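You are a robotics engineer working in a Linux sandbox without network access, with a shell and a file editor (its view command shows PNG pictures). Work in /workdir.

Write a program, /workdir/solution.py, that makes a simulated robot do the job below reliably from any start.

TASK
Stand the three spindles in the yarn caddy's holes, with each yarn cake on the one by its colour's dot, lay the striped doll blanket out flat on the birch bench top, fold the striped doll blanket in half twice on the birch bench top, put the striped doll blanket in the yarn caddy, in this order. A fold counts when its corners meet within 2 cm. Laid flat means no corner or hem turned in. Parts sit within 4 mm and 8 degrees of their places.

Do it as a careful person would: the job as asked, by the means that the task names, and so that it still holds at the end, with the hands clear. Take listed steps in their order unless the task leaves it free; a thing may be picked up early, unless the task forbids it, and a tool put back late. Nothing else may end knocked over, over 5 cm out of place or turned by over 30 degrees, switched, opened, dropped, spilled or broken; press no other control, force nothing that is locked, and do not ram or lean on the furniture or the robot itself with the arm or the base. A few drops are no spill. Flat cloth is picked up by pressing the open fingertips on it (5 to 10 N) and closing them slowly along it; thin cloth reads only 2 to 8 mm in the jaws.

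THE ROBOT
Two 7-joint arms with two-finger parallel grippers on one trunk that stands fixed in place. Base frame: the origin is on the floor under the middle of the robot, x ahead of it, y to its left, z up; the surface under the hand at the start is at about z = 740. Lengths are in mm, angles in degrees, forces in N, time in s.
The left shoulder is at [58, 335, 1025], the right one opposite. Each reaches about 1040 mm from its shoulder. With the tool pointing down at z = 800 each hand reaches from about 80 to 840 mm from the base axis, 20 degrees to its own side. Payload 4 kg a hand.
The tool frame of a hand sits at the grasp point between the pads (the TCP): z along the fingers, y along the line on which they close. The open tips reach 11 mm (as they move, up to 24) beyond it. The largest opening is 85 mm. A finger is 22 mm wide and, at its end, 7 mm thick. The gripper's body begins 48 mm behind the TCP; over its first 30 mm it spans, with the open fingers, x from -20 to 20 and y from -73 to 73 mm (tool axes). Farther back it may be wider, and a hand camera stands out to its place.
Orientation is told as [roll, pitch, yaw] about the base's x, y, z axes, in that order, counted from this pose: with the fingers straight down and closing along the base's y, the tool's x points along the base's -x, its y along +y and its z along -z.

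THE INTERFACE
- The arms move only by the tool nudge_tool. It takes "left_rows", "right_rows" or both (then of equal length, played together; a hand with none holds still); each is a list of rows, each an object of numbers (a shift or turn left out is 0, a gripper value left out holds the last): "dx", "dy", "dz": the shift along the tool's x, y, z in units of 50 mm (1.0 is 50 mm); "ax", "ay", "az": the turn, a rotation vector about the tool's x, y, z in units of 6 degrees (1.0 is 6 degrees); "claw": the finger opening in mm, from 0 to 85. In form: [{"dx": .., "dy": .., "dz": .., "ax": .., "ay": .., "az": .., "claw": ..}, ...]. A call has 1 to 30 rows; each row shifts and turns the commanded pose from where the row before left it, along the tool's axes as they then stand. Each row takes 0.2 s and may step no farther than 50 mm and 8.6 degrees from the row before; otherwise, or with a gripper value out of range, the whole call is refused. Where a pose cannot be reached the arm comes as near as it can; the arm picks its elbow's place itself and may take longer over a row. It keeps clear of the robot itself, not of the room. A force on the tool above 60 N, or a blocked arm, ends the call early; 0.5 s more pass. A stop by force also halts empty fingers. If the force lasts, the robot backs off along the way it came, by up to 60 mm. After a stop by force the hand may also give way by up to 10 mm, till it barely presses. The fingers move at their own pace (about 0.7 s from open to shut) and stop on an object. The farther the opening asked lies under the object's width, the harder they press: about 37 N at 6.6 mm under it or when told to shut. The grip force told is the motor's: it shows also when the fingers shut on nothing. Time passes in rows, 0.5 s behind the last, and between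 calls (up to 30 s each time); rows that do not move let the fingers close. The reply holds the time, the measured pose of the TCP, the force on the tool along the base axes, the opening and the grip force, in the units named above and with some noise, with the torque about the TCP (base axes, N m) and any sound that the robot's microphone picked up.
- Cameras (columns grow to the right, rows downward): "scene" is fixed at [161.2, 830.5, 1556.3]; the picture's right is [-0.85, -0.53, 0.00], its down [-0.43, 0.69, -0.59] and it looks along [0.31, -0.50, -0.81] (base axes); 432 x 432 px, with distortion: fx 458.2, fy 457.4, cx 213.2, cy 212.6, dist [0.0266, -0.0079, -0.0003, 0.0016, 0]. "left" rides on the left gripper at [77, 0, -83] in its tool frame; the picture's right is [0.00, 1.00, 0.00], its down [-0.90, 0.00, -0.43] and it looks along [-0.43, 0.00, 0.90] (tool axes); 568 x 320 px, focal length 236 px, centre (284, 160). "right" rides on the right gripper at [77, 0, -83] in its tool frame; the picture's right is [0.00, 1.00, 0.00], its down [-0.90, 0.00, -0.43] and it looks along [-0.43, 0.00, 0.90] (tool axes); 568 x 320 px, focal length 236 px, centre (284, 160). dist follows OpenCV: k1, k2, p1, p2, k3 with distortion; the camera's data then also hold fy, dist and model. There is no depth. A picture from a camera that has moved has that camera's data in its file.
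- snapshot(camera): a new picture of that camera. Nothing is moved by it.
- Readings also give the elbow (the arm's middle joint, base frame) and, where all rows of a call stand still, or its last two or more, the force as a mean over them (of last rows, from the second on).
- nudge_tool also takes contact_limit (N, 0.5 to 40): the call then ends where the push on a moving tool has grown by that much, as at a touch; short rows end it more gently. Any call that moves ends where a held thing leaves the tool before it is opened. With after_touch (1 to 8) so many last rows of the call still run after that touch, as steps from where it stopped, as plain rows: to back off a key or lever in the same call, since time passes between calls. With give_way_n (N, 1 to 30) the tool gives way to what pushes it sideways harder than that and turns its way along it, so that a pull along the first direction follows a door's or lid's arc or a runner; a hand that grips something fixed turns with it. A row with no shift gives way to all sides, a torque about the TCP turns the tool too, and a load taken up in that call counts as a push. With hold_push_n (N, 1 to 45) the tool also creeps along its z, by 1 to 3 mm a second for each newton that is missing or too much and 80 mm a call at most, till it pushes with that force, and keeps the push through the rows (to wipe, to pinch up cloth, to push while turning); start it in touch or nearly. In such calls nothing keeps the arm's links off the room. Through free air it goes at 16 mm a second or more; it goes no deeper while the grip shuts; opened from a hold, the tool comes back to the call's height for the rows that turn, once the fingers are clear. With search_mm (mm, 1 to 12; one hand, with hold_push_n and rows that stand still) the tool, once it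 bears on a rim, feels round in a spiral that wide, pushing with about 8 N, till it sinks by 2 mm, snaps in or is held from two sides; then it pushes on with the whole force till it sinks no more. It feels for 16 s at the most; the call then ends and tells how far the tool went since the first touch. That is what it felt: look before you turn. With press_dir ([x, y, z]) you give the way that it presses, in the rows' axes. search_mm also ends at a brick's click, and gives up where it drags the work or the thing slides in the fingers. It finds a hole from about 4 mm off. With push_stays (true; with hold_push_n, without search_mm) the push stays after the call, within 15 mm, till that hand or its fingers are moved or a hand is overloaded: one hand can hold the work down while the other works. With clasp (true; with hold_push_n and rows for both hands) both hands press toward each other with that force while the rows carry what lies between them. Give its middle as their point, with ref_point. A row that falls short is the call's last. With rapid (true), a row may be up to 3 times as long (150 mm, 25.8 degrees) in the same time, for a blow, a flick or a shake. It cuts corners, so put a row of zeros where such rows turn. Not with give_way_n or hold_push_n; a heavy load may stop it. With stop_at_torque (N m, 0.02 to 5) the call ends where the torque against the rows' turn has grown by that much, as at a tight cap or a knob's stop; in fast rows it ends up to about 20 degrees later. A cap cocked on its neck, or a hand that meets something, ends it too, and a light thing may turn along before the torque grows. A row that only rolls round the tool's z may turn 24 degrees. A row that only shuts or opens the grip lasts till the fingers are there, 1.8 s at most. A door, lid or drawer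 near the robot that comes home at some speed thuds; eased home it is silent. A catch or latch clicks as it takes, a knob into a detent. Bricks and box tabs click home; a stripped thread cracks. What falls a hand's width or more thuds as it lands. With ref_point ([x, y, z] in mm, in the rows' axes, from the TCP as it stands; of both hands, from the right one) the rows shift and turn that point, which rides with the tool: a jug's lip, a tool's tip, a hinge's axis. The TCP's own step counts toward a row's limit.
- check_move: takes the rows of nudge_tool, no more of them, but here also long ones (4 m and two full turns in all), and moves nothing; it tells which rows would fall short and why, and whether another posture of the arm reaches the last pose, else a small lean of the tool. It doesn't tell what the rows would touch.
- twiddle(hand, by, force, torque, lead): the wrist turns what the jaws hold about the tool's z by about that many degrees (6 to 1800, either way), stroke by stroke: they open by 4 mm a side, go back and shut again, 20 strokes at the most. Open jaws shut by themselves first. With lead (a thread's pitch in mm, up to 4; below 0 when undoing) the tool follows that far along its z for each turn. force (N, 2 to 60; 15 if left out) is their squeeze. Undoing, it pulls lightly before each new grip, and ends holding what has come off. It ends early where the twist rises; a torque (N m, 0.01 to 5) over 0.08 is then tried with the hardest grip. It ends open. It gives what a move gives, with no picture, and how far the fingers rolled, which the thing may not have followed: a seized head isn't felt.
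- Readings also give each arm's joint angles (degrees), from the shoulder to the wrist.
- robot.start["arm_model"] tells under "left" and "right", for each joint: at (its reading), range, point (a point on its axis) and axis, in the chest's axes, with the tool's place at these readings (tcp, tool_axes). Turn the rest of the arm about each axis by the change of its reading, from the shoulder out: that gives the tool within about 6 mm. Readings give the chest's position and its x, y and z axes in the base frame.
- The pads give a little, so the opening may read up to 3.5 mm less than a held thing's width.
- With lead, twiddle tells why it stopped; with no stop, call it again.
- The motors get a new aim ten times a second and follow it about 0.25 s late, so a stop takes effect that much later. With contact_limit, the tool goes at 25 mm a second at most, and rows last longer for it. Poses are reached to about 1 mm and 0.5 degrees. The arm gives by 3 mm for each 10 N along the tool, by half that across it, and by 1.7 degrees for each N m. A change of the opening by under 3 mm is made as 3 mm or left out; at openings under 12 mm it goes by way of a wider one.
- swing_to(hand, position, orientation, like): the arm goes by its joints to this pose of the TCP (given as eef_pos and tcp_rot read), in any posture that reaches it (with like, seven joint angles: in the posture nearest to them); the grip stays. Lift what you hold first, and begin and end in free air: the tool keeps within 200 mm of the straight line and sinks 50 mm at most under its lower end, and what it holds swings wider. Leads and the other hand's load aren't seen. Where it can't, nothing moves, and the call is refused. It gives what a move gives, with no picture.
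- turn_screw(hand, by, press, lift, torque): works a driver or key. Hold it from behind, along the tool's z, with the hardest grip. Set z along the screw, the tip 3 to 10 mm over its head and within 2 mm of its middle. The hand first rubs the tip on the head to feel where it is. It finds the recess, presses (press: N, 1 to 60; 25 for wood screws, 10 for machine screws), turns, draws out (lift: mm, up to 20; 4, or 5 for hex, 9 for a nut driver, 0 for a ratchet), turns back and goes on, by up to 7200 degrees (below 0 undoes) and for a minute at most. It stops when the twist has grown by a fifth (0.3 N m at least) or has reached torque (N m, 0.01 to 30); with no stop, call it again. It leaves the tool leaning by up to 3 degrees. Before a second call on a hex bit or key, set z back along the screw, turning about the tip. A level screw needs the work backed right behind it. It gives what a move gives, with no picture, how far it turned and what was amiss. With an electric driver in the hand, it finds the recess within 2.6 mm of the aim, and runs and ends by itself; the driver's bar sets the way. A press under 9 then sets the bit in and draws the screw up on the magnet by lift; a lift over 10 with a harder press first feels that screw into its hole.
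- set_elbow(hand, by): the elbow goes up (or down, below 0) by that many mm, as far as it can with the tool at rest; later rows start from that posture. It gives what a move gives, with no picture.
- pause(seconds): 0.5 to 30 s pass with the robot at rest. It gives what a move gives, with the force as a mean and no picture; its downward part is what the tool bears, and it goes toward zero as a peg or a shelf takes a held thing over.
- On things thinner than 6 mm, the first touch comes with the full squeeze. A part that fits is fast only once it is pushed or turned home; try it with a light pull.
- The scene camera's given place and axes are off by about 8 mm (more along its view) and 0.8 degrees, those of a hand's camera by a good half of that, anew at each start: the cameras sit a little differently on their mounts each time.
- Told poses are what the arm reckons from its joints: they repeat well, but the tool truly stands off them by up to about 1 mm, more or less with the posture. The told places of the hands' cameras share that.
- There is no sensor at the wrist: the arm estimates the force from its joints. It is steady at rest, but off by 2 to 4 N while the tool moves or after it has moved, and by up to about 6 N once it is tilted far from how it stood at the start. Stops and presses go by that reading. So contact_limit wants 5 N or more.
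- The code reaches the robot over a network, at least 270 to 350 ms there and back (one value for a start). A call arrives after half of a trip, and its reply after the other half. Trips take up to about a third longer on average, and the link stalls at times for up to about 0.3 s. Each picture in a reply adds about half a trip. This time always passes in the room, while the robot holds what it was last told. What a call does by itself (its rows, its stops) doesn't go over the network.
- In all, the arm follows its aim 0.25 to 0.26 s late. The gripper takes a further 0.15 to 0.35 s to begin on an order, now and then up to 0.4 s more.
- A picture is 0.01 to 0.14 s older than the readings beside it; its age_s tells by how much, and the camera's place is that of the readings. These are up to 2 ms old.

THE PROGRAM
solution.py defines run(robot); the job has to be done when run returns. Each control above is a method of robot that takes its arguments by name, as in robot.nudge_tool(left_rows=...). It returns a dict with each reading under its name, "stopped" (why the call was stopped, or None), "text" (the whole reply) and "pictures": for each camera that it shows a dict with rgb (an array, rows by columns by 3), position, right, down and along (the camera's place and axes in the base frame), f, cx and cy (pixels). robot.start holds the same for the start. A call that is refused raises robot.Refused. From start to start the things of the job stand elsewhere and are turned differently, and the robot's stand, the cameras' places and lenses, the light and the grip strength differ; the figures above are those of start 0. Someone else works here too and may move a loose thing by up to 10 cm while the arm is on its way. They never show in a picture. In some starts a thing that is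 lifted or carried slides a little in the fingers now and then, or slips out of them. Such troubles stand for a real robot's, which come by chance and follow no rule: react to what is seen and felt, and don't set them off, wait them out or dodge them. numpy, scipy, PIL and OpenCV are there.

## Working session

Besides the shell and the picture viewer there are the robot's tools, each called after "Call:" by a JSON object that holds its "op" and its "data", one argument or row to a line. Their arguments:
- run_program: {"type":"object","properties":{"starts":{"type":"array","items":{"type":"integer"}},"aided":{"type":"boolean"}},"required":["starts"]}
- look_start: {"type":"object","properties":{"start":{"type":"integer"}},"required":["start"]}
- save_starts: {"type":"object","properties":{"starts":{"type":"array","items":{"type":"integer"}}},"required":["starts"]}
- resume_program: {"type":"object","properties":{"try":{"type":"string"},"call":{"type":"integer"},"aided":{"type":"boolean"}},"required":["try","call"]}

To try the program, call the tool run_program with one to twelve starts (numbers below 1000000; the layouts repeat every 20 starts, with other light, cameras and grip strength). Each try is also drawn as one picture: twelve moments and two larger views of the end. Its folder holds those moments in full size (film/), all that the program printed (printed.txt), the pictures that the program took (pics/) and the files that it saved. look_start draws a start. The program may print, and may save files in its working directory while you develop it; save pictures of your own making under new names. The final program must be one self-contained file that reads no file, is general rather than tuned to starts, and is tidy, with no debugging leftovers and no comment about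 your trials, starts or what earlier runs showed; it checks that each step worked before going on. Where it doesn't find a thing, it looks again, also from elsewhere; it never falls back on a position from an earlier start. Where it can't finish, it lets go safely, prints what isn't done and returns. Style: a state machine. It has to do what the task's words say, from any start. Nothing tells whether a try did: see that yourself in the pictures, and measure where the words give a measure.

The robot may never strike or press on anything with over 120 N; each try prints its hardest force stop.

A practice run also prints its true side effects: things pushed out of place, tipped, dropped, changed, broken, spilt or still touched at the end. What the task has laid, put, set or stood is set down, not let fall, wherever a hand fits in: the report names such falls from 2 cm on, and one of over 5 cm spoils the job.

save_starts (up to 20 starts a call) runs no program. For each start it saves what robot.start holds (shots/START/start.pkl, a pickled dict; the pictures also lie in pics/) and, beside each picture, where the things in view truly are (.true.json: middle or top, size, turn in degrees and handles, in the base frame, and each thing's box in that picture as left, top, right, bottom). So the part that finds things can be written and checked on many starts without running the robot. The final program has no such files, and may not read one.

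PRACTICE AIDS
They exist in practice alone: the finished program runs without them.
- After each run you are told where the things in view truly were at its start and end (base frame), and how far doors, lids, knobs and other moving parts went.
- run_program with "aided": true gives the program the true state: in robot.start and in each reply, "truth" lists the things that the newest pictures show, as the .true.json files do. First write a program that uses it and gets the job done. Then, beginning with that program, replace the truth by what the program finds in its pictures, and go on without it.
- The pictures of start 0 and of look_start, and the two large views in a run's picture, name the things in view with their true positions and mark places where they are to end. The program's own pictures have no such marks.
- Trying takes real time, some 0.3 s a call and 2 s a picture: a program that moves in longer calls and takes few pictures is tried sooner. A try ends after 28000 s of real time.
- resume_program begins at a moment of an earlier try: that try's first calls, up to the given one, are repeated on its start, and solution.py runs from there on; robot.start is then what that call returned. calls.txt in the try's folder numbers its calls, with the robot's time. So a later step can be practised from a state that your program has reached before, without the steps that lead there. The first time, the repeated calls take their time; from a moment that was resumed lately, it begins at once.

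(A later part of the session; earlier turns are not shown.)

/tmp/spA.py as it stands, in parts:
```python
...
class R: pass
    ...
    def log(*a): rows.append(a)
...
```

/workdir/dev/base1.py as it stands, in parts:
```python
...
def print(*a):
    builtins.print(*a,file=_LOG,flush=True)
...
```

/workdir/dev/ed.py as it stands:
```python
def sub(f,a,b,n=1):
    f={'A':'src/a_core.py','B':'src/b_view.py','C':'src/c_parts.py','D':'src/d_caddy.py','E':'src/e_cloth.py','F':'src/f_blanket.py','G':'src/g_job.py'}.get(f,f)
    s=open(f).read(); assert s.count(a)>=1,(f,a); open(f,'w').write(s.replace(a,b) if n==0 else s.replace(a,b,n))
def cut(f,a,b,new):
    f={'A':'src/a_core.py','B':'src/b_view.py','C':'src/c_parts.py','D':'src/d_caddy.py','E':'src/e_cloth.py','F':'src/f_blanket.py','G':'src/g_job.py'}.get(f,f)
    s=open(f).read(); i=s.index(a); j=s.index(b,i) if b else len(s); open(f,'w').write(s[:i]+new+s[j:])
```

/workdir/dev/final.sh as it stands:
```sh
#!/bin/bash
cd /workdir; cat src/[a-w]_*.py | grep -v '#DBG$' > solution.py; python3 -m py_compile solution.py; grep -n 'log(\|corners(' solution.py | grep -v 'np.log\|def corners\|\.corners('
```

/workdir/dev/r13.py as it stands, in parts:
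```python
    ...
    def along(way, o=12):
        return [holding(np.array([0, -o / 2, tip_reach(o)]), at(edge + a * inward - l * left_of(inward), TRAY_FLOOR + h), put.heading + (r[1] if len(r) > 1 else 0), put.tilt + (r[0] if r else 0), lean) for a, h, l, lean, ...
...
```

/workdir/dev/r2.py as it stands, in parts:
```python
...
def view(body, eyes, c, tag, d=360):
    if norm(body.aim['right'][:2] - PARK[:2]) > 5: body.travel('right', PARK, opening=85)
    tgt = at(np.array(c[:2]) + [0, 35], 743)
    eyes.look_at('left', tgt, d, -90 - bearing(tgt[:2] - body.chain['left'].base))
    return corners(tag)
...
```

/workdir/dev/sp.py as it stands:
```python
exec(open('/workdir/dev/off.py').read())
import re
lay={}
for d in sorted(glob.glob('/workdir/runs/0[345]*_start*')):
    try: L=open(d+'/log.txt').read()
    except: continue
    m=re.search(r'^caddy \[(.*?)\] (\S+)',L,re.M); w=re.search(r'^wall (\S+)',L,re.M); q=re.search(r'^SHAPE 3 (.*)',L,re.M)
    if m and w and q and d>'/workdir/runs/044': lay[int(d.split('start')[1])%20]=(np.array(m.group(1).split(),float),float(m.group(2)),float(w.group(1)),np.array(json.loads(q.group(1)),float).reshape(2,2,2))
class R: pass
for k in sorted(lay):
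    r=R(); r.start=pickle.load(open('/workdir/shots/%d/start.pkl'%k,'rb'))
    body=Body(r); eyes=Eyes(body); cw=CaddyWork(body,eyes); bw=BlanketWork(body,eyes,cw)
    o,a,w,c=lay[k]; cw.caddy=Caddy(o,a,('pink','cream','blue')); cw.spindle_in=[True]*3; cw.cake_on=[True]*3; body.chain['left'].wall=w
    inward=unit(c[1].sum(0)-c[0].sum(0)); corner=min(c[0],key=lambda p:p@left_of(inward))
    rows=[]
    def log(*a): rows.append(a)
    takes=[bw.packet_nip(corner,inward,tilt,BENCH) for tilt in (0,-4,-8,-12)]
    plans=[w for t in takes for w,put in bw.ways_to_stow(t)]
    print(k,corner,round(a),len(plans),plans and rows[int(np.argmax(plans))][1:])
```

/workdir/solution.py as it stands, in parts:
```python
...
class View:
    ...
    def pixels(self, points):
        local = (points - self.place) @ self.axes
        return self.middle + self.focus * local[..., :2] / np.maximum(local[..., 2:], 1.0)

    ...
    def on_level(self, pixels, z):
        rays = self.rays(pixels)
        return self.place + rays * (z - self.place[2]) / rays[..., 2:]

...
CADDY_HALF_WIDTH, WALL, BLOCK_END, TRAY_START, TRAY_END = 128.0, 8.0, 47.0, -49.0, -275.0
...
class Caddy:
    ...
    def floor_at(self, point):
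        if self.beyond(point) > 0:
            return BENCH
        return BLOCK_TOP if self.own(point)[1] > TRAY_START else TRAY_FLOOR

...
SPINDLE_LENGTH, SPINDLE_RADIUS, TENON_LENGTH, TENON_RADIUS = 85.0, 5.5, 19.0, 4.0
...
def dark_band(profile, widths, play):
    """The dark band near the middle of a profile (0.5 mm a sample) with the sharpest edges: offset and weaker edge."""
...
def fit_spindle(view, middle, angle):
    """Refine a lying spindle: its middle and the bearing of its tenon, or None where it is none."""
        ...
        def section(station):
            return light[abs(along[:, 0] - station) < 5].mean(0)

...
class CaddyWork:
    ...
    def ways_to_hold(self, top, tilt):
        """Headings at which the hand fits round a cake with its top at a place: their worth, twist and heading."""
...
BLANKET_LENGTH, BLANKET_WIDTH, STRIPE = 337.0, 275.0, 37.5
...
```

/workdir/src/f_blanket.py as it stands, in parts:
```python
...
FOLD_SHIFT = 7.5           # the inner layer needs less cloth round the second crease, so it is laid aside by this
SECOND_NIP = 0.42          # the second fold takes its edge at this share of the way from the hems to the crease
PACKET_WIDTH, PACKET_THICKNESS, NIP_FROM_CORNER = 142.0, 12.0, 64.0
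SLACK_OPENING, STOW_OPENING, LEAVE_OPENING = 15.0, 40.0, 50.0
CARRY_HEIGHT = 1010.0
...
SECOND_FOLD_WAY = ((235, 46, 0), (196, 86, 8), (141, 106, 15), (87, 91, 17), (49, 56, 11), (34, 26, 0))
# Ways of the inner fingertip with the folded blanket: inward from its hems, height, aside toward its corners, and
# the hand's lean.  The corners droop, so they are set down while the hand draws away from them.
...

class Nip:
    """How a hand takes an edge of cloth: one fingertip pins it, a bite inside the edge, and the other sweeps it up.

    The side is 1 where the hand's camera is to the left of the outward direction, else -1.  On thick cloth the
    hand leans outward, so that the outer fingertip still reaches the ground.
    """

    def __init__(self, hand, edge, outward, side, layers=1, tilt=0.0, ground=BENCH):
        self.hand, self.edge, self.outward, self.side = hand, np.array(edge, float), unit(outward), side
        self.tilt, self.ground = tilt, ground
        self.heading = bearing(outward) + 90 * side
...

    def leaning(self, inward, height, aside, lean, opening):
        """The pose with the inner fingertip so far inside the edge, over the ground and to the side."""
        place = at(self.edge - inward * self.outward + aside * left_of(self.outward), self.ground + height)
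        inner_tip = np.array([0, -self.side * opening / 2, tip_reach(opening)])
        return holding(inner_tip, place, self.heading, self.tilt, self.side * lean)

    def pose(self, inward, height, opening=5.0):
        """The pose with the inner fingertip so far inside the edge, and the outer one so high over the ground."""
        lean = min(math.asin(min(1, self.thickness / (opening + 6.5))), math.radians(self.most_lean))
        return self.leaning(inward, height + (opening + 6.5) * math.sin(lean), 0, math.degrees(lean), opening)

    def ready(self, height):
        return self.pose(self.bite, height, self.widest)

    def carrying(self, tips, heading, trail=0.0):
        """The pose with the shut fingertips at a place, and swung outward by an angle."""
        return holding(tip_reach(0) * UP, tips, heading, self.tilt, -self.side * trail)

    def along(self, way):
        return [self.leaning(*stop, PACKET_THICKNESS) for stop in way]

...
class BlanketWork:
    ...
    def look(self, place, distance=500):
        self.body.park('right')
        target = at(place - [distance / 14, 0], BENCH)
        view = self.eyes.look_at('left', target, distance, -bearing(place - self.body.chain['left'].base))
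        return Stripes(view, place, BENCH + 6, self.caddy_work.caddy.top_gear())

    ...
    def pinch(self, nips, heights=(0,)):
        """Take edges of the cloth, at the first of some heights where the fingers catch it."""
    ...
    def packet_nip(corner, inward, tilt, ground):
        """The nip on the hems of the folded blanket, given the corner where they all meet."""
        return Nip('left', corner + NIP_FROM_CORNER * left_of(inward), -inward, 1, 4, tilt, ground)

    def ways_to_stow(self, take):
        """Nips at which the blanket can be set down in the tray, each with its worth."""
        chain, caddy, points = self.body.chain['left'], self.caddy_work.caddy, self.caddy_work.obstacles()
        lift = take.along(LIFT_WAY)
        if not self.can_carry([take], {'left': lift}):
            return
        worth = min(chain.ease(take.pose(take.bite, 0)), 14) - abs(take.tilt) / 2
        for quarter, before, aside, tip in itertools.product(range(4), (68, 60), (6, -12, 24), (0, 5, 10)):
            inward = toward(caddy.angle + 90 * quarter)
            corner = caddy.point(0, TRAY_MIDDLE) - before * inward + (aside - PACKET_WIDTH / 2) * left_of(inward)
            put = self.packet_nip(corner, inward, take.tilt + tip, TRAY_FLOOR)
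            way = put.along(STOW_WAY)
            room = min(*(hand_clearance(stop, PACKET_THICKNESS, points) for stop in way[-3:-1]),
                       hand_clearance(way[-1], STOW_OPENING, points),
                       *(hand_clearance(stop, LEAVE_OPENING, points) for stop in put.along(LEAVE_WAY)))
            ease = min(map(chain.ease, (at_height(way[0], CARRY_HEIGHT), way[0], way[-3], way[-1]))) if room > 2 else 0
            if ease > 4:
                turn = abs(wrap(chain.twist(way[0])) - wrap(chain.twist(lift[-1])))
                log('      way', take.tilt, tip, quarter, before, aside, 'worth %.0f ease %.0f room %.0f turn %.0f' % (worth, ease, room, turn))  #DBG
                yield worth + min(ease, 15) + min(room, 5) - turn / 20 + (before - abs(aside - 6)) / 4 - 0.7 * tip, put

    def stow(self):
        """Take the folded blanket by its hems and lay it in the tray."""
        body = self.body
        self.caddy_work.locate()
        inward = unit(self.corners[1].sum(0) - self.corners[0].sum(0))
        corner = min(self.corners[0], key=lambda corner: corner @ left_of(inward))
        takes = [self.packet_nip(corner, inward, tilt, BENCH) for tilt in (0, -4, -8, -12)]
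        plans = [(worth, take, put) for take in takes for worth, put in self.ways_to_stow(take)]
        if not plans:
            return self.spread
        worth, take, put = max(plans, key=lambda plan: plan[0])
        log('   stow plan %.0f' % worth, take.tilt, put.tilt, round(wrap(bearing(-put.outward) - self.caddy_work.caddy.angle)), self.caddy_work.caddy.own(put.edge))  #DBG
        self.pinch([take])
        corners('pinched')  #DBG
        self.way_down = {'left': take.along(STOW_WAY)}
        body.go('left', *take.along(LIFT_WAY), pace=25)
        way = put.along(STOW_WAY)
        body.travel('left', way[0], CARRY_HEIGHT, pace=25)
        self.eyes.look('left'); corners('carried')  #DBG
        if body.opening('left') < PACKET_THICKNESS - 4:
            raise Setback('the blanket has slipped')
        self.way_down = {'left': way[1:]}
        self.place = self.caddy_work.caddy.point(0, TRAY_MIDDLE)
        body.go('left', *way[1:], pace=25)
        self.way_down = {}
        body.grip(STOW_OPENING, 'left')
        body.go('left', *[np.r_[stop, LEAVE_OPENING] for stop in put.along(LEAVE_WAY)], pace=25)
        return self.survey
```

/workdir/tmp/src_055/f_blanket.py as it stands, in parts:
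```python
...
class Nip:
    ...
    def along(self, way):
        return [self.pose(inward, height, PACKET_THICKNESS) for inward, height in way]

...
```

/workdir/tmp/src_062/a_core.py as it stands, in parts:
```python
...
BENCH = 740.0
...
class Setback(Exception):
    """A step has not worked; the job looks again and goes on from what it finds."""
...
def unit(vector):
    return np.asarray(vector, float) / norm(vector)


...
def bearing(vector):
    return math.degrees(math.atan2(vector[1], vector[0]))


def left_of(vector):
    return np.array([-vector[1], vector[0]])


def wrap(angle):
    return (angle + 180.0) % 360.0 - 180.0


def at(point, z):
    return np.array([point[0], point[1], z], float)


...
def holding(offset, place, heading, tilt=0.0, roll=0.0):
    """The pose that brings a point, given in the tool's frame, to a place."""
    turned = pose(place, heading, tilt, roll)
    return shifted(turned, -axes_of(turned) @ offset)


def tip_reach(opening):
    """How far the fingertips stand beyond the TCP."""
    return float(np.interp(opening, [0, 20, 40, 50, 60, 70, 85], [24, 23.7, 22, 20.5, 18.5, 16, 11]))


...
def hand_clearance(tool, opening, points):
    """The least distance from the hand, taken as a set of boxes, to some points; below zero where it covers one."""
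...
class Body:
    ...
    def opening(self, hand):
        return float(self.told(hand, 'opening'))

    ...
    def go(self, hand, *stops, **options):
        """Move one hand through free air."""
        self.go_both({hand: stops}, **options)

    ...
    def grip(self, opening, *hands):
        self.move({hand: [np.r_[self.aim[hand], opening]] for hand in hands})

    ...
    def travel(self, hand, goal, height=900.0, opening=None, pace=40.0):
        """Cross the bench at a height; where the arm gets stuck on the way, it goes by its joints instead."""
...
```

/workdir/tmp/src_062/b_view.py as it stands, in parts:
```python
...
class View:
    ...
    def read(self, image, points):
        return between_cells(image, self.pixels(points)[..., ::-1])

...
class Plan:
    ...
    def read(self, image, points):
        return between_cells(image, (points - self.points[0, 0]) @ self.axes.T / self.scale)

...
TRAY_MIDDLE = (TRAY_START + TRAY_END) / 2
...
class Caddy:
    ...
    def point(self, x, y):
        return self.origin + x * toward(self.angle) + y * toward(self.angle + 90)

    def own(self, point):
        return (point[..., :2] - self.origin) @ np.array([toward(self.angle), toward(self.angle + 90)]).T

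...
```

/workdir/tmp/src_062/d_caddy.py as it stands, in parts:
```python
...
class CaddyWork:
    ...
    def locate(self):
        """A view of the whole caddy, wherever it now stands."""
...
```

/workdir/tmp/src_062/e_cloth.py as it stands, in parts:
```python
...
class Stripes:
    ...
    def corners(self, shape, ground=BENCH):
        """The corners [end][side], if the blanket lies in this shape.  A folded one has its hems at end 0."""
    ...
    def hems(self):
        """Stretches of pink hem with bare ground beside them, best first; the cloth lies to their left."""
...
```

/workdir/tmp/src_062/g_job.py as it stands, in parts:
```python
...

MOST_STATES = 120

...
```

```bash
cd /workdir; cat > /tmp/e4.py <<'EOF'
exec(open('dev/ed.py').read())
cut('F','# Ways of the inner fingertip with the folded blanket','\n\nclass Nip','''# Ways of the fingertips with the folded blanket, the distance counted inward from its hems.  The fingers open
# once most of it lies, while the lowest corner is still free to uncurl.
LIFT_WAY = ((51, 45), (86, 105), (155, 180))
STOW_WAY = ((122, 162), (114, 119), (64, 55), (42, 35))
LEAVE_WAY = ((5, 47), (5, 110))
''')
cut('F','    def leaning(self, inward','    def ready','''    def pose(self, inward, height, opening=5.0):
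        """The pose with the inner fingertip so far inside the edge, and the outer one so high over the ground."""
        lean = min(math.asin(min(1, self.thickness / (opening + 6.5))), math.radians(self.most_lean))
        place = at(self.edge - inward * self.outward, self.ground + height + (opening + 6.5) * math.sin(lean))
        inner_tip = np.array([0, -self.side * opening / 2, tip_reach(opening)])
        return holding(inner_tip, place, self.heading, self.tilt, self.side * math.degrees(lean))

''')
sub('F','[self.leaning(*stop, PACKET_THICKNESS) for stop in way]','[self.pose(inward, height, PACKET_THICKNESS) for inward, height in way]')
sub('F','''            room = min(*(hand_clearance(stop, PACKET_THICKNESS, points) for stop in way[-3:-1]),
                       hand_clearance(way[-1], STOW_OPENING, points),''','''            room = min(hand_clearance(way[-2], PACKET_THICKNESS, points), hand_clearance(way[-1], STOW_OPENING, points),''')
sub('F','way[0], way[-3], way[-1])))','way[0], way[-1])))')
sub('F','(6, -12, 24), (0, 5, 10))','(2, -14, 18), (12, 6, 0))')
sub('F','''                yield worth + min(ease, 15) + min(room, 5) - turn / 20 + (before - abs(aside - 6)) / 4 - 0.7 * tip, put''',
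'''                yield worth + min(ease, 15) + min(room, 5) - turn / 20 + (before - abs(aside - 2)) / 4 + tip / 3, put''')
sub('F','''"""Nips at which the blanket can be set down in the tray, each with its worth."""''','''"""Nips at which the blanket can be set down in the tray, at best with its corners tipped up, and their worth."""''')
sub('F','PACKET_WIDTH, PACKET_THICKNESS, NIP_FROM_CORNER = 142.0, 12.0, 64.0','PACKET_WIDTH, PACKET_THICKNESS, NIP_FROM_CORNER = 142.0, 12.0, 64.0\nTHREE_LAYERS = 9.3         # under this opening the fingers do not hold all four layers')
cut('F','    def stow(self):',None,'''    def stow(self):
        """Take the folded blanket by its hems and lay it in the tray; after a setback, with a deeper bite."""
        body = self.body
        self.caddy_work.locate()
        inward = unit(self.corners[1].sum(0) - self.corners[0].sum(0))
        corner = min(self.corners[0], key=lambda corner: corner @ left_of(inward)) + 4 * min(self.setbacks, 2) * inward
        takes = [self.packet_nip(corner, inward, tilt, BENCH) for tilt in (0, -4, -8, -12)]
        plans = [(worth, take, put) for take in takes for worth, put in self.ways_to_stow(take)]
        if not plans:
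            return self.spread
        worth, take, put = max(plans, key=lambda plan: plan[0])
        log('   stow plan %.0f' % worth, take.tilt, put.tilt, round(wrap(bearing(-put.outward) - self.caddy_work.caddy.angle)), self.caddy_work.caddy.own(put.edge))  #DBG
        least = THREE_LAYERS - 0.4 * min(self.setbacks, 3)
        self.pinch([take])
        if body.opening('left') < least + 0.4:
            raise Setback('the fingers have missed a layer')
        self.way_down = {'left': take.along(STOW_WAY)}
        body.go('left', *take.along(LIFT_WAY), pace=25)
        way = put.along(STOW_WAY)
        body.travel('left', way[0], CARRY_HEIGHT, pace=25)
        self.eyes.look('left'); corners('carried')  #DBG
        if body.opening('left') < least:
            raise Setback('a layer has slipped')
        self.way_down = {'left': way[1:]}
        self.place = self.caddy_work.caddy.point(0, TRAY_MIDDLE)
        body.go('left', *way[1:], pace=25)
        self.way_down = {}
        body.grip(STOW_OPENING, 'left')
        body.go('left', *[np.r_[stop, LEAVE_OPENING] for stop in put.along(LEAVE_WAY)], pace=25)
        return self.survey

''')
sub('G','MOST_STATES = 120','MOST_STATES = 66')
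EOF
python3 /tmp/e4.py
python3 - <<'EOF'
s=open('/workdir/dev/sp.py').read()
open('/tmp/spA.py','w').write(s.replace("for k in sorted(lay)","for k in range(0,20,2)"))
open('/tmp/spB.py','w').write(s.replace("for k in sorted(lay)","for k in range(1,20,2)"))
EOF
python3 /tmp/spA.py > /tmp/A.txt & python3 /tmp/spB.py > /tmp/B.txt; wait; sort -n /tmp/A.txt /tmp/B.txt
```

```text
0 [354. -26.] 91 162 (-4, 12, 0, 68, 2, 'worth 12 ease 20 room 24 turn 20')
1 [335. -63.] 64 149 (-4, 12, 0, 68, 2, 'worth 12 ease 13 room 24 turn 3')
2 [317.  27.] 156 25 (-12, 12, 0, 68, 2, 'worth 8 ease 12 room 24 turn 89')
3 [ 346. -105.] 108 216 (0, 12, 0, 68, 2, 'worth 14 ease 37 room 24 turn 53')
4 [350. -70.] 125 95 (0, 12, 0, 68, 2, 'worth 14 ease 39 room 24 turn 59')
5 [ 342. -116.] 67 211 (-4, 12, 0, 68, 2, 'worth 12 ease 17 room 24 turn 13')
6 [336.  10.] 163 73 (-12, 12, 0, 68, 2, 'worth 8 ease 19 room 24 turn 87')
7 [341. -25.] -158 75 (-4, 12, 1, 68, 2, 'worth 12 ease 17 room 19 turn 198')
8 [ 354. -109.] 93 216 (0, 12, 0, 68, 2, 'worth 14 ease 32 room 24 turn 38')
9 [ 334. -100.] -176 149 (0, 12, 0, 68, 2, 'worth 14 ease 29 room 24 turn 125')
10 [343. -98.] -132 91 (0, 12, 0, 68, 2, 'worth 14 ease 15 room 24 turn 151')
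11 [340. -99.] -90 139 (-4, 0, 2, 68, 2, 'worth 12 ease 16 room 24 turn 34')
12 [362. -56.] 32 149 (0, 12, 1, 68, 2, 'worth 14 ease 28 room 18 turn 57')
13 [346. -33.] -19 112 (-8, 12, 1, 68, 2, 'worth 10 ease 17 room 19 turn 11')
14 [352. -91.] -16 148 (0, 6, 1, 68, 2, 'worth 14 ease 14 room 19 turn 20')
15 [ 349. -104.] 165 160 (0, 12, 0, 68, 2, 'worth 14 ease 23 room 24 turn 103')
16 [339. -75.] 57 194 (0, 0, 0, 68, 2, 'worth 14 ease 20 room 24 turn 4')
17 [341. -15.] -21 106 (-4, 6, 1, 68, 2, 'worth 12 ease 16 room 19 turn 9')
18 [ 348. -114.] -90 150 (0, 6, 2, 68, 2, 'worth 14 ease 15 room 24 turn 33')
19 [344. -72.] -90 113 (-4, 6, 2, 68, 2, 'worth 12 ease 17 room 24 turn 37')
```

```bash
cd /workdir; cat src/b_view.py | sed -n 1,130p
```

```text
# ---------------------------------------------------------------- pictures

def between_cells(image, cells):
    values = ndimage.map_coordinates(image, cells.reshape(-1, 2).T, order=1, output=np.float32)
    return values.reshape(cells.shape[:-1])


class View:
    """One picture of a hand's camera.  The mount is that camera's error: a shift and a turn in its own axes."""

    def __init__(self, picture, tool, opening, mount):
        self.rgb = picture['rgb'].astype(np.float32)
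        self.log = np.log(cv2.GaussianBlur(self.rgb, (0, 0), 0.6) + 6)
        self.focus, self.middle = picture['f'], np.array([picture['cx'], picture['cy']])
        self.told_place = np.array(picture['position'], float)
        self.told_axes = np.array([picture['right'], picture['down'], picture['along']], float).T
        self.tool, self.opening = tool, opening
        self.correct(mount)
        self.clear = self.beside_fingers()

    def correct(self, mount):
        self.place = self.told_place + self.told_axes @ mount[:3]
        self.axes = self.told_axes @ Rotation.from_rotvec(mount[3:], degrees=True).as_matrix()

    def pixels(self, points):
        local = (points - self.place) @ self.axes
        return self.middle + self.focus * local[..., :2] / np.maximum(local[..., 2:], 1.0)

    def rays(self, pixels):
        flat = (np.asarray(pixels, float) - self.middle) / self.focus
        return flat @ self.axes[:, :2].T + self.axes[:, 2]

    def on_level(self, pixels, z):
        rays = self.rays(pixels)
        return self.place + rays * (z - self.place[2]) / rays[..., 2:]

    def beside_fingers(self):
        """A mask of the pixels that the fingers do not hide."""
        clear = np.ones(self.rgb.shape[:2], np.uint8)
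        inner, tip = self.opening / 2, tip_reach(self.opening)
        parts = ([(13, inner - 1, tip + 2), (13, inner + 11, tip + 2), (15, inner - 1, tip - 45),
                  (15, inner + 22, tip - 45)],
                 [(18, inner - 8, tip - 40), (18, inner + 34, tip - 40), (22, 0, -52), (22, 80, -60)])
        for side, part in itertools.product((1, -1), parts):
            corners = np.array([(front * x, side * y, z) for x, y, z in part for front in (1, -1)])
            outline = self.pixels(self.tool[:3] + corners @ axes_of(self.tool).T)
            cv2.fillConvexPoly(clear, cv2.convexHull(outline.astype(np.int32)), 0)
        return clear

    def read(self, image, points):
        return between_cells(image, self.pixels(points)[..., ::-1])

    def sample(self, points):
        """The colours seen at a grid of points, and where they are in plain view."""
        where = self.pixels(points).astype(np.float32)
        colours = cv2.remap(self.rgb, where, None, cv2.INTER_LINEAR, borderMode=cv2.BORDER_REPLICATE)
        return colours, cv2.remap(self.clear, where, None, cv2.INTER_NEAREST) > 0


class Plan:
    """A level square of the room as a view shows it from straight above."""

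    def __init__(self, view, middle, z, reach, scale=1.0, angle=0.0):
        self.scale, self.axes = scale, np.array([toward(angle), toward(angle + 90)])
        steps = np.arange(0, 2 * reach + scale / 2, scale) - reach
        self.points = np.asarray(middle[:2]) + np.stack(np.meshgrid(steps, steps, indexing='ij'), -1) @ self.axes
        self.rgb, self.seen = view.sample(np.dstack([self.points, np.full(self.points.shape[:2], z)]))
        self.log = np.log(self.rgb + 6)

    def read(self, image, points):
        return between_cells(image, (points - self.points[0, 0]) @ self.axes.T / self.scale)

    def ring_mean(self, image, inner, outer):
        size = math.ceil(outer / self.scale)
        radius = np.hypot(*np.mgrid[-size:size + 1, -size:size + 1]) * self.scale
        kernel = ((radius >= inner) & (radius <= outer)).astype(np.float32)
        return cv2.filter2D(image, -1, kernel / kernel.sum(), borderType=cv2.BORDER_REPLICATE)

    def peaks(self, score, least, apart, most=12):
        """The places of the highest scores, best first."""
        highest = ndimage.maximum_filter(score, size=2 * round(apart / self.scale) + 1)
        cells = np.argwhere((score == highest) & (score > least))
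        return [self.points[tuple(cell)] for cell in cells[np.argsort(-score[tuple(cells.T)])][:most]]


class Eyes:
    """Takes pictures with the hands' cameras and knows how those sit."""

    def __init__(self, body):
        self.body = body
        self.mount = {hand: np.zeros(6) for hand in HANDS}
        self.offset = np.zeros(3)

    def look(self, hand):
        picture = dict(self.body.robot.snapshot(camera=hand)['pictures'][hand])
        picture['position'] = np.array(picture['position']) - self.offset
        return View(picture, self.body.measured(hand), self.body.opening(hand), self.mount[hand])

    def look_at(self, hand, target, distance, twist=None, loaded=False):
        """A view of a target from above, with the wrist as near to a twist as it gets.  A loaded hand stays shut."""
        chain = self.body.chain[hand]
        twist = chain.twist(self.body.aim[hand]) if twist is None else twist
        choices = sorted(itertools.product(range(-150, 151, 15), (25, 15, 5, -5, 35, 45)),
                         key=lambda choice: abs(choice[0] - twist) + 4 * abs(choice[1] - 25))
        sight = CAMERA_PLACE + distance * CAMERA_AXES @ unit([0, -0.35 if loaded else -0.12, 1])
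        for turn, tilt in choices:
            tool = holding(sight, target, bearing(target[:2] - chain.base) + turn, tilt)
            if abs(wrap(chain.twist(tool))) < 160 and chain.ease(tool) > 14:
                self.body.travel(hand, tool, opening=None if loaded else 85)
                return self.look(hand)
        raise Setback('a place cannot be looked at')

    def align(self, views):
        """Take out the shift between the told places of camera and tool, from views at several headings."""
        rows = np.vstack([np.c_[axes_of(view.tool), np.eye(3)[:, :2]] for view in views])
        apart = np.concatenate([view.told_place - view.tool[:3] for view in views])
        shift = at(np.linalg.lstsq(rows, apart, rcond=None)[0][3:], 0)
        self.offset += shift
        for view in views:
            view.told_place -= shift


def bench_end(view):
    """How far to the left the bench shows, told by the warm hue of its wood."""
    plan = Plan(view, (600, 850), BENCH, 300, 5)
    wood = plan.seen & (plan.log[..., 0] - plan.log[..., 2] > np.where(plan.rgb[..., 0] > 240, 0.05, 0.2))
    return plan.points[0, np.cumprod(wood.sum(0) > 4) > 0, 1].max(initial=0)


# ---------------------------------------------------------------- the caddy
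```

```bash
cd /workdir; bash dev/final.sh; wc solution.py; awk 'length>120{print FILENAME": "FNR": "length}' solution.py; python3 - <<'EOF'
import ast,re,collections
s=open('/workdir/solution.py').read(); t=ast.parse(s)
words=collections.Counter(re.findall(r'[A-Za-z_]\w*',s))
names=set()
for n in ast.walk(t):
    if isinstance(n,(ast.FunctionDef,ast.ClassDef)): names.add(n.name)
    if isinstance(n,ast.Name) and isinstance(n.ctx,ast.Store): names.add(n.id)
    if isinstance(n,ast.Attribute) and isinstance(n.ctx,ast.Store): names.add(n.attr)
print('once:',[n for n in names if words[n]<2])
for f in ast.walk(t):
    if isinstance(f,ast.FunctionDef):
        st={n.id for n in ast.walk(f) if isinstance(n,ast.Name) and isinstance(n.ctx,ast.Store)}|{a.arg for a in f.args.args}
        ld={n.id for n in ast.walk(f) if isinstance(n,ast.Name) and isinstance(n.ctx,ast.Load)}
        u=st-ld-{'_','self'}
        if u: print(f.name,u)
import builtins
defined=names|{a.arg for f in ast.walk(t) if isinstance(f,(ast.FunctionDef,ast.Lambda)) for a in f.args.args+([f.args.vararg] if f.args.vararg else [])+([f.args.kwarg] if f.args.kwarg else [])}|{'contextlib','functools','itertools','math','cv2','np','ndimage','least_squares','Rotation','setback','refusal'}|set(dir(builtins))
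print('undefined:',{n.id for n in ast.walk(t) if isinstance(n,ast.Name)}-defined)
print([i+1 for i,m in enumerate(s.split('\n')) if m.startswith('# ----') and i>2 and (s.split('\n')[i-1] or s.split('\n')[i-2] or not s.split('\n')[i-3])])
EOF
grep -n "truth\|open(" solution.py
```

```text
 1646  9959 84405 solution.py
solution.py: 540: 125
solution.py: 674: 122
solution.py: 698: 122
solution.py: 788: 125
solution.py: 1068: 127
solution.py: 1521: 126
solution.py: 1550: 124
solution.py: 1565: 121
once: []
undefined: set()
[1612]
```

```bash
cd /workdir; for n in 540 674 698 788 1068 1521 1550 1565; do sed -n "${n}p" solution.py; done; sed -n 1606,1613p solution.py; sed -n 1548,1556p solution.py
```

```text
        x, y = np.meshgrid(np.linspace(-CADDY_HALF_WIDTH, CADDY_HALF_WIDTH, 33), np.linspace(TRAY_END - WALL, BLOCK_END, 42))
    ahead, behind = (dark_band(section(end), tenon, 0.8)[1] - dark_band(section(end), shaft, 0.8)[1] for end in (32, -32))
            fit = fit_spindle(view, view.on_level(view.pixels(at(place, level)), floor_at(place) + SPINDLE_RADIUS), angle)
    """A part in the hand: where it was taken, how wide the fingers stood round it, and a point of it in the tool's frame."""
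                for take, put in itertools.product(self.ways_to_hold(self.cakes[colour], tilt), self.ways_to_hold(goal, tilt)):
            ways = {nip.hand: [nip.carrying(at(end + back * unit(nip.edge - end), BENCH + height), nip.heading, share * trail)
        nip = Nip('left', [1 - SECOND_NIP, SECOND_NIP] @ self.corners[:, left] - FOLD_SHIFT / 2 * leftward, leftward, -1, 2)
        """Nips at which the blanket can be set down in the tray, at best with its corners tipped up, and their worth."""
        body.go('left', *way[1:], pace=25)
        self.way_down = {}
        body.grip(STOW_OPENING, 'left')
        body.go('left', *[np.r_[stop, LEAVE_OPENING] for stop in put.along(LEAVE_WAY)], pace=25)
        return self.survey

# ---------------------------------------------------------------- the job

        right, left = np.argsort(self.corners.sum(0) @ left_of(inward))
        leftward = unit(self.corners[1, left] - self.corners[1, right])
        nip = Nip('left', [1 - SECOND_NIP, SECOND_NIP] @ self.corners[:, left] - FOLD_SHIFT / 2 * leftward, leftward, -1, 2)
        end = nip.edge - (BLANKET_WIDTH - FOLD_SHIFT / 2) * leftward + 5 * inward
        if not self.fold([nip], [end], SECOND_FOLD_WAY, 0):
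            return self.spread
        self.place = nip.edge - 0.75 * BLANKET_WIDTH * leftward
        return self.survey
```

```bash
cd /workdir; cat > /tmp/e5.py <<'EOF'
exec(open('dev/ed.py').read())
sub('B','''        x, y = np.meshgrid(np.linspace(-CADDY_HALF_WIDTH, CADDY_HALF_WIDTH, 33), np.linspace(TRAY_END - WALL, BLOCK_END, 42))''',
'''        x, y = np.meshgrid(np.linspace(-CADDY_HALF_WIDTH, CADDY_HALF_WIDTH, 33),
                           np.linspace(TRAY_END - WALL, BLOCK_END, 42))''')
sub('C','''    ahead, behind = (dark_band(section(end), tenon, 0.8)[1] - dark_band(section(end), shaft, 0.8)[1] for end in (32, -32))''',
'''    ahead, behind = (dark_band(section(end), tenon, 0.8)[1] - dark_band(section(end), shaft, 0.8)[1]
                     for end in (32, -32))''')
sub('C','''            fit = fit_spindle(view, view.on_level(view.pixels(at(place, level)), floor_at(place) + SPINDLE_RADIUS), angle)''',
'''            guess = view.on_level(view.pixels(at(place, level)), floor_at(place) + SPINDLE_RADIUS)
            fit = fit_spindle(view, guess, angle)''')
sub('D','''"""A part in the hand: where it was taken, how wide the fingers stood round it, and a point of it in the tool's frame."""''',
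'''"""A part in the hand: where and at what opening it was taken, and a point of it in the tool's frame."""''')
sub('D','''                for take, put in itertools.product(self.ways_to_hold(self.cakes[colour], tilt), self.ways_to_hold(goal, tilt)):''',
'''                takes, puts = self.ways_to_hold(self.cakes[colour], tilt), self.ways_to_hold(goal, tilt)
                for take, put in itertools.product(takes, puts):''')
sub('F','''            ways = {nip.hand: [nip.carrying(at(end + back * unit(nip.edge - end), BENCH + height), nip.heading, share * trail)
                               for back, height, trail in way] for nip, end in zip(nips, ends)}''',
'''            ways = {nip.hand: [nip.carrying(at(end + back * unit(nip.edge - end), BENCH + height), nip.heading,
                                            share * trail) for back, height, trail in way]
                    for nip, end in zip(nips, ends)}''')
sub('F','''        nip = Nip('left', [1 - SECOND_NIP, SECOND_NIP] @ self.corners[:, left] - FOLD_SHIFT / 2 * leftward, leftward, -1, 2)
        end = nip.edge - (BLANKET_WIDTH - FOLD_SHIFT / 2) * leftward + 5 * inward''',
'''        edge = [1 - SECOND_NIP, SECOND_NIP] @ self.corners[:, left]
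        nip = Nip('left', edge - FOLD_SHIFT / 2 * leftward, leftward, -1, 2)
        end = edge - BLANKET_WIDTH * leftward + HEM_STEP * inward''')
sub('F','SECOND_NIP = 0.42','HEM_STEP = 5.0             # carrying draws the lowest hem in, so the upper ones are laid this far short of it\nSECOND_NIP = 0.42')
sub('F','''"""Nips at which the blanket can be set down in the tray, at best with its corners tipped up, and their worth."""''','''"""Nips at which to set the blanket down in the tray, best with its corners tipped up, and their worth."""''')
s=open('src/f_blanket.py').read().rstrip('\n')+'\n\n\n'; open('src/f_blanket.py','w').write(s)
EOF
python3 /tmp/e5.py; bash dev/final.sh; awk 'length>120{print FILENAME": "FNR": "length}' solution.py; cp solution.py tmp/final_070.py; cp -r src tmp/src_070; python3 -c "import solution"
```

```text
(no output)
```

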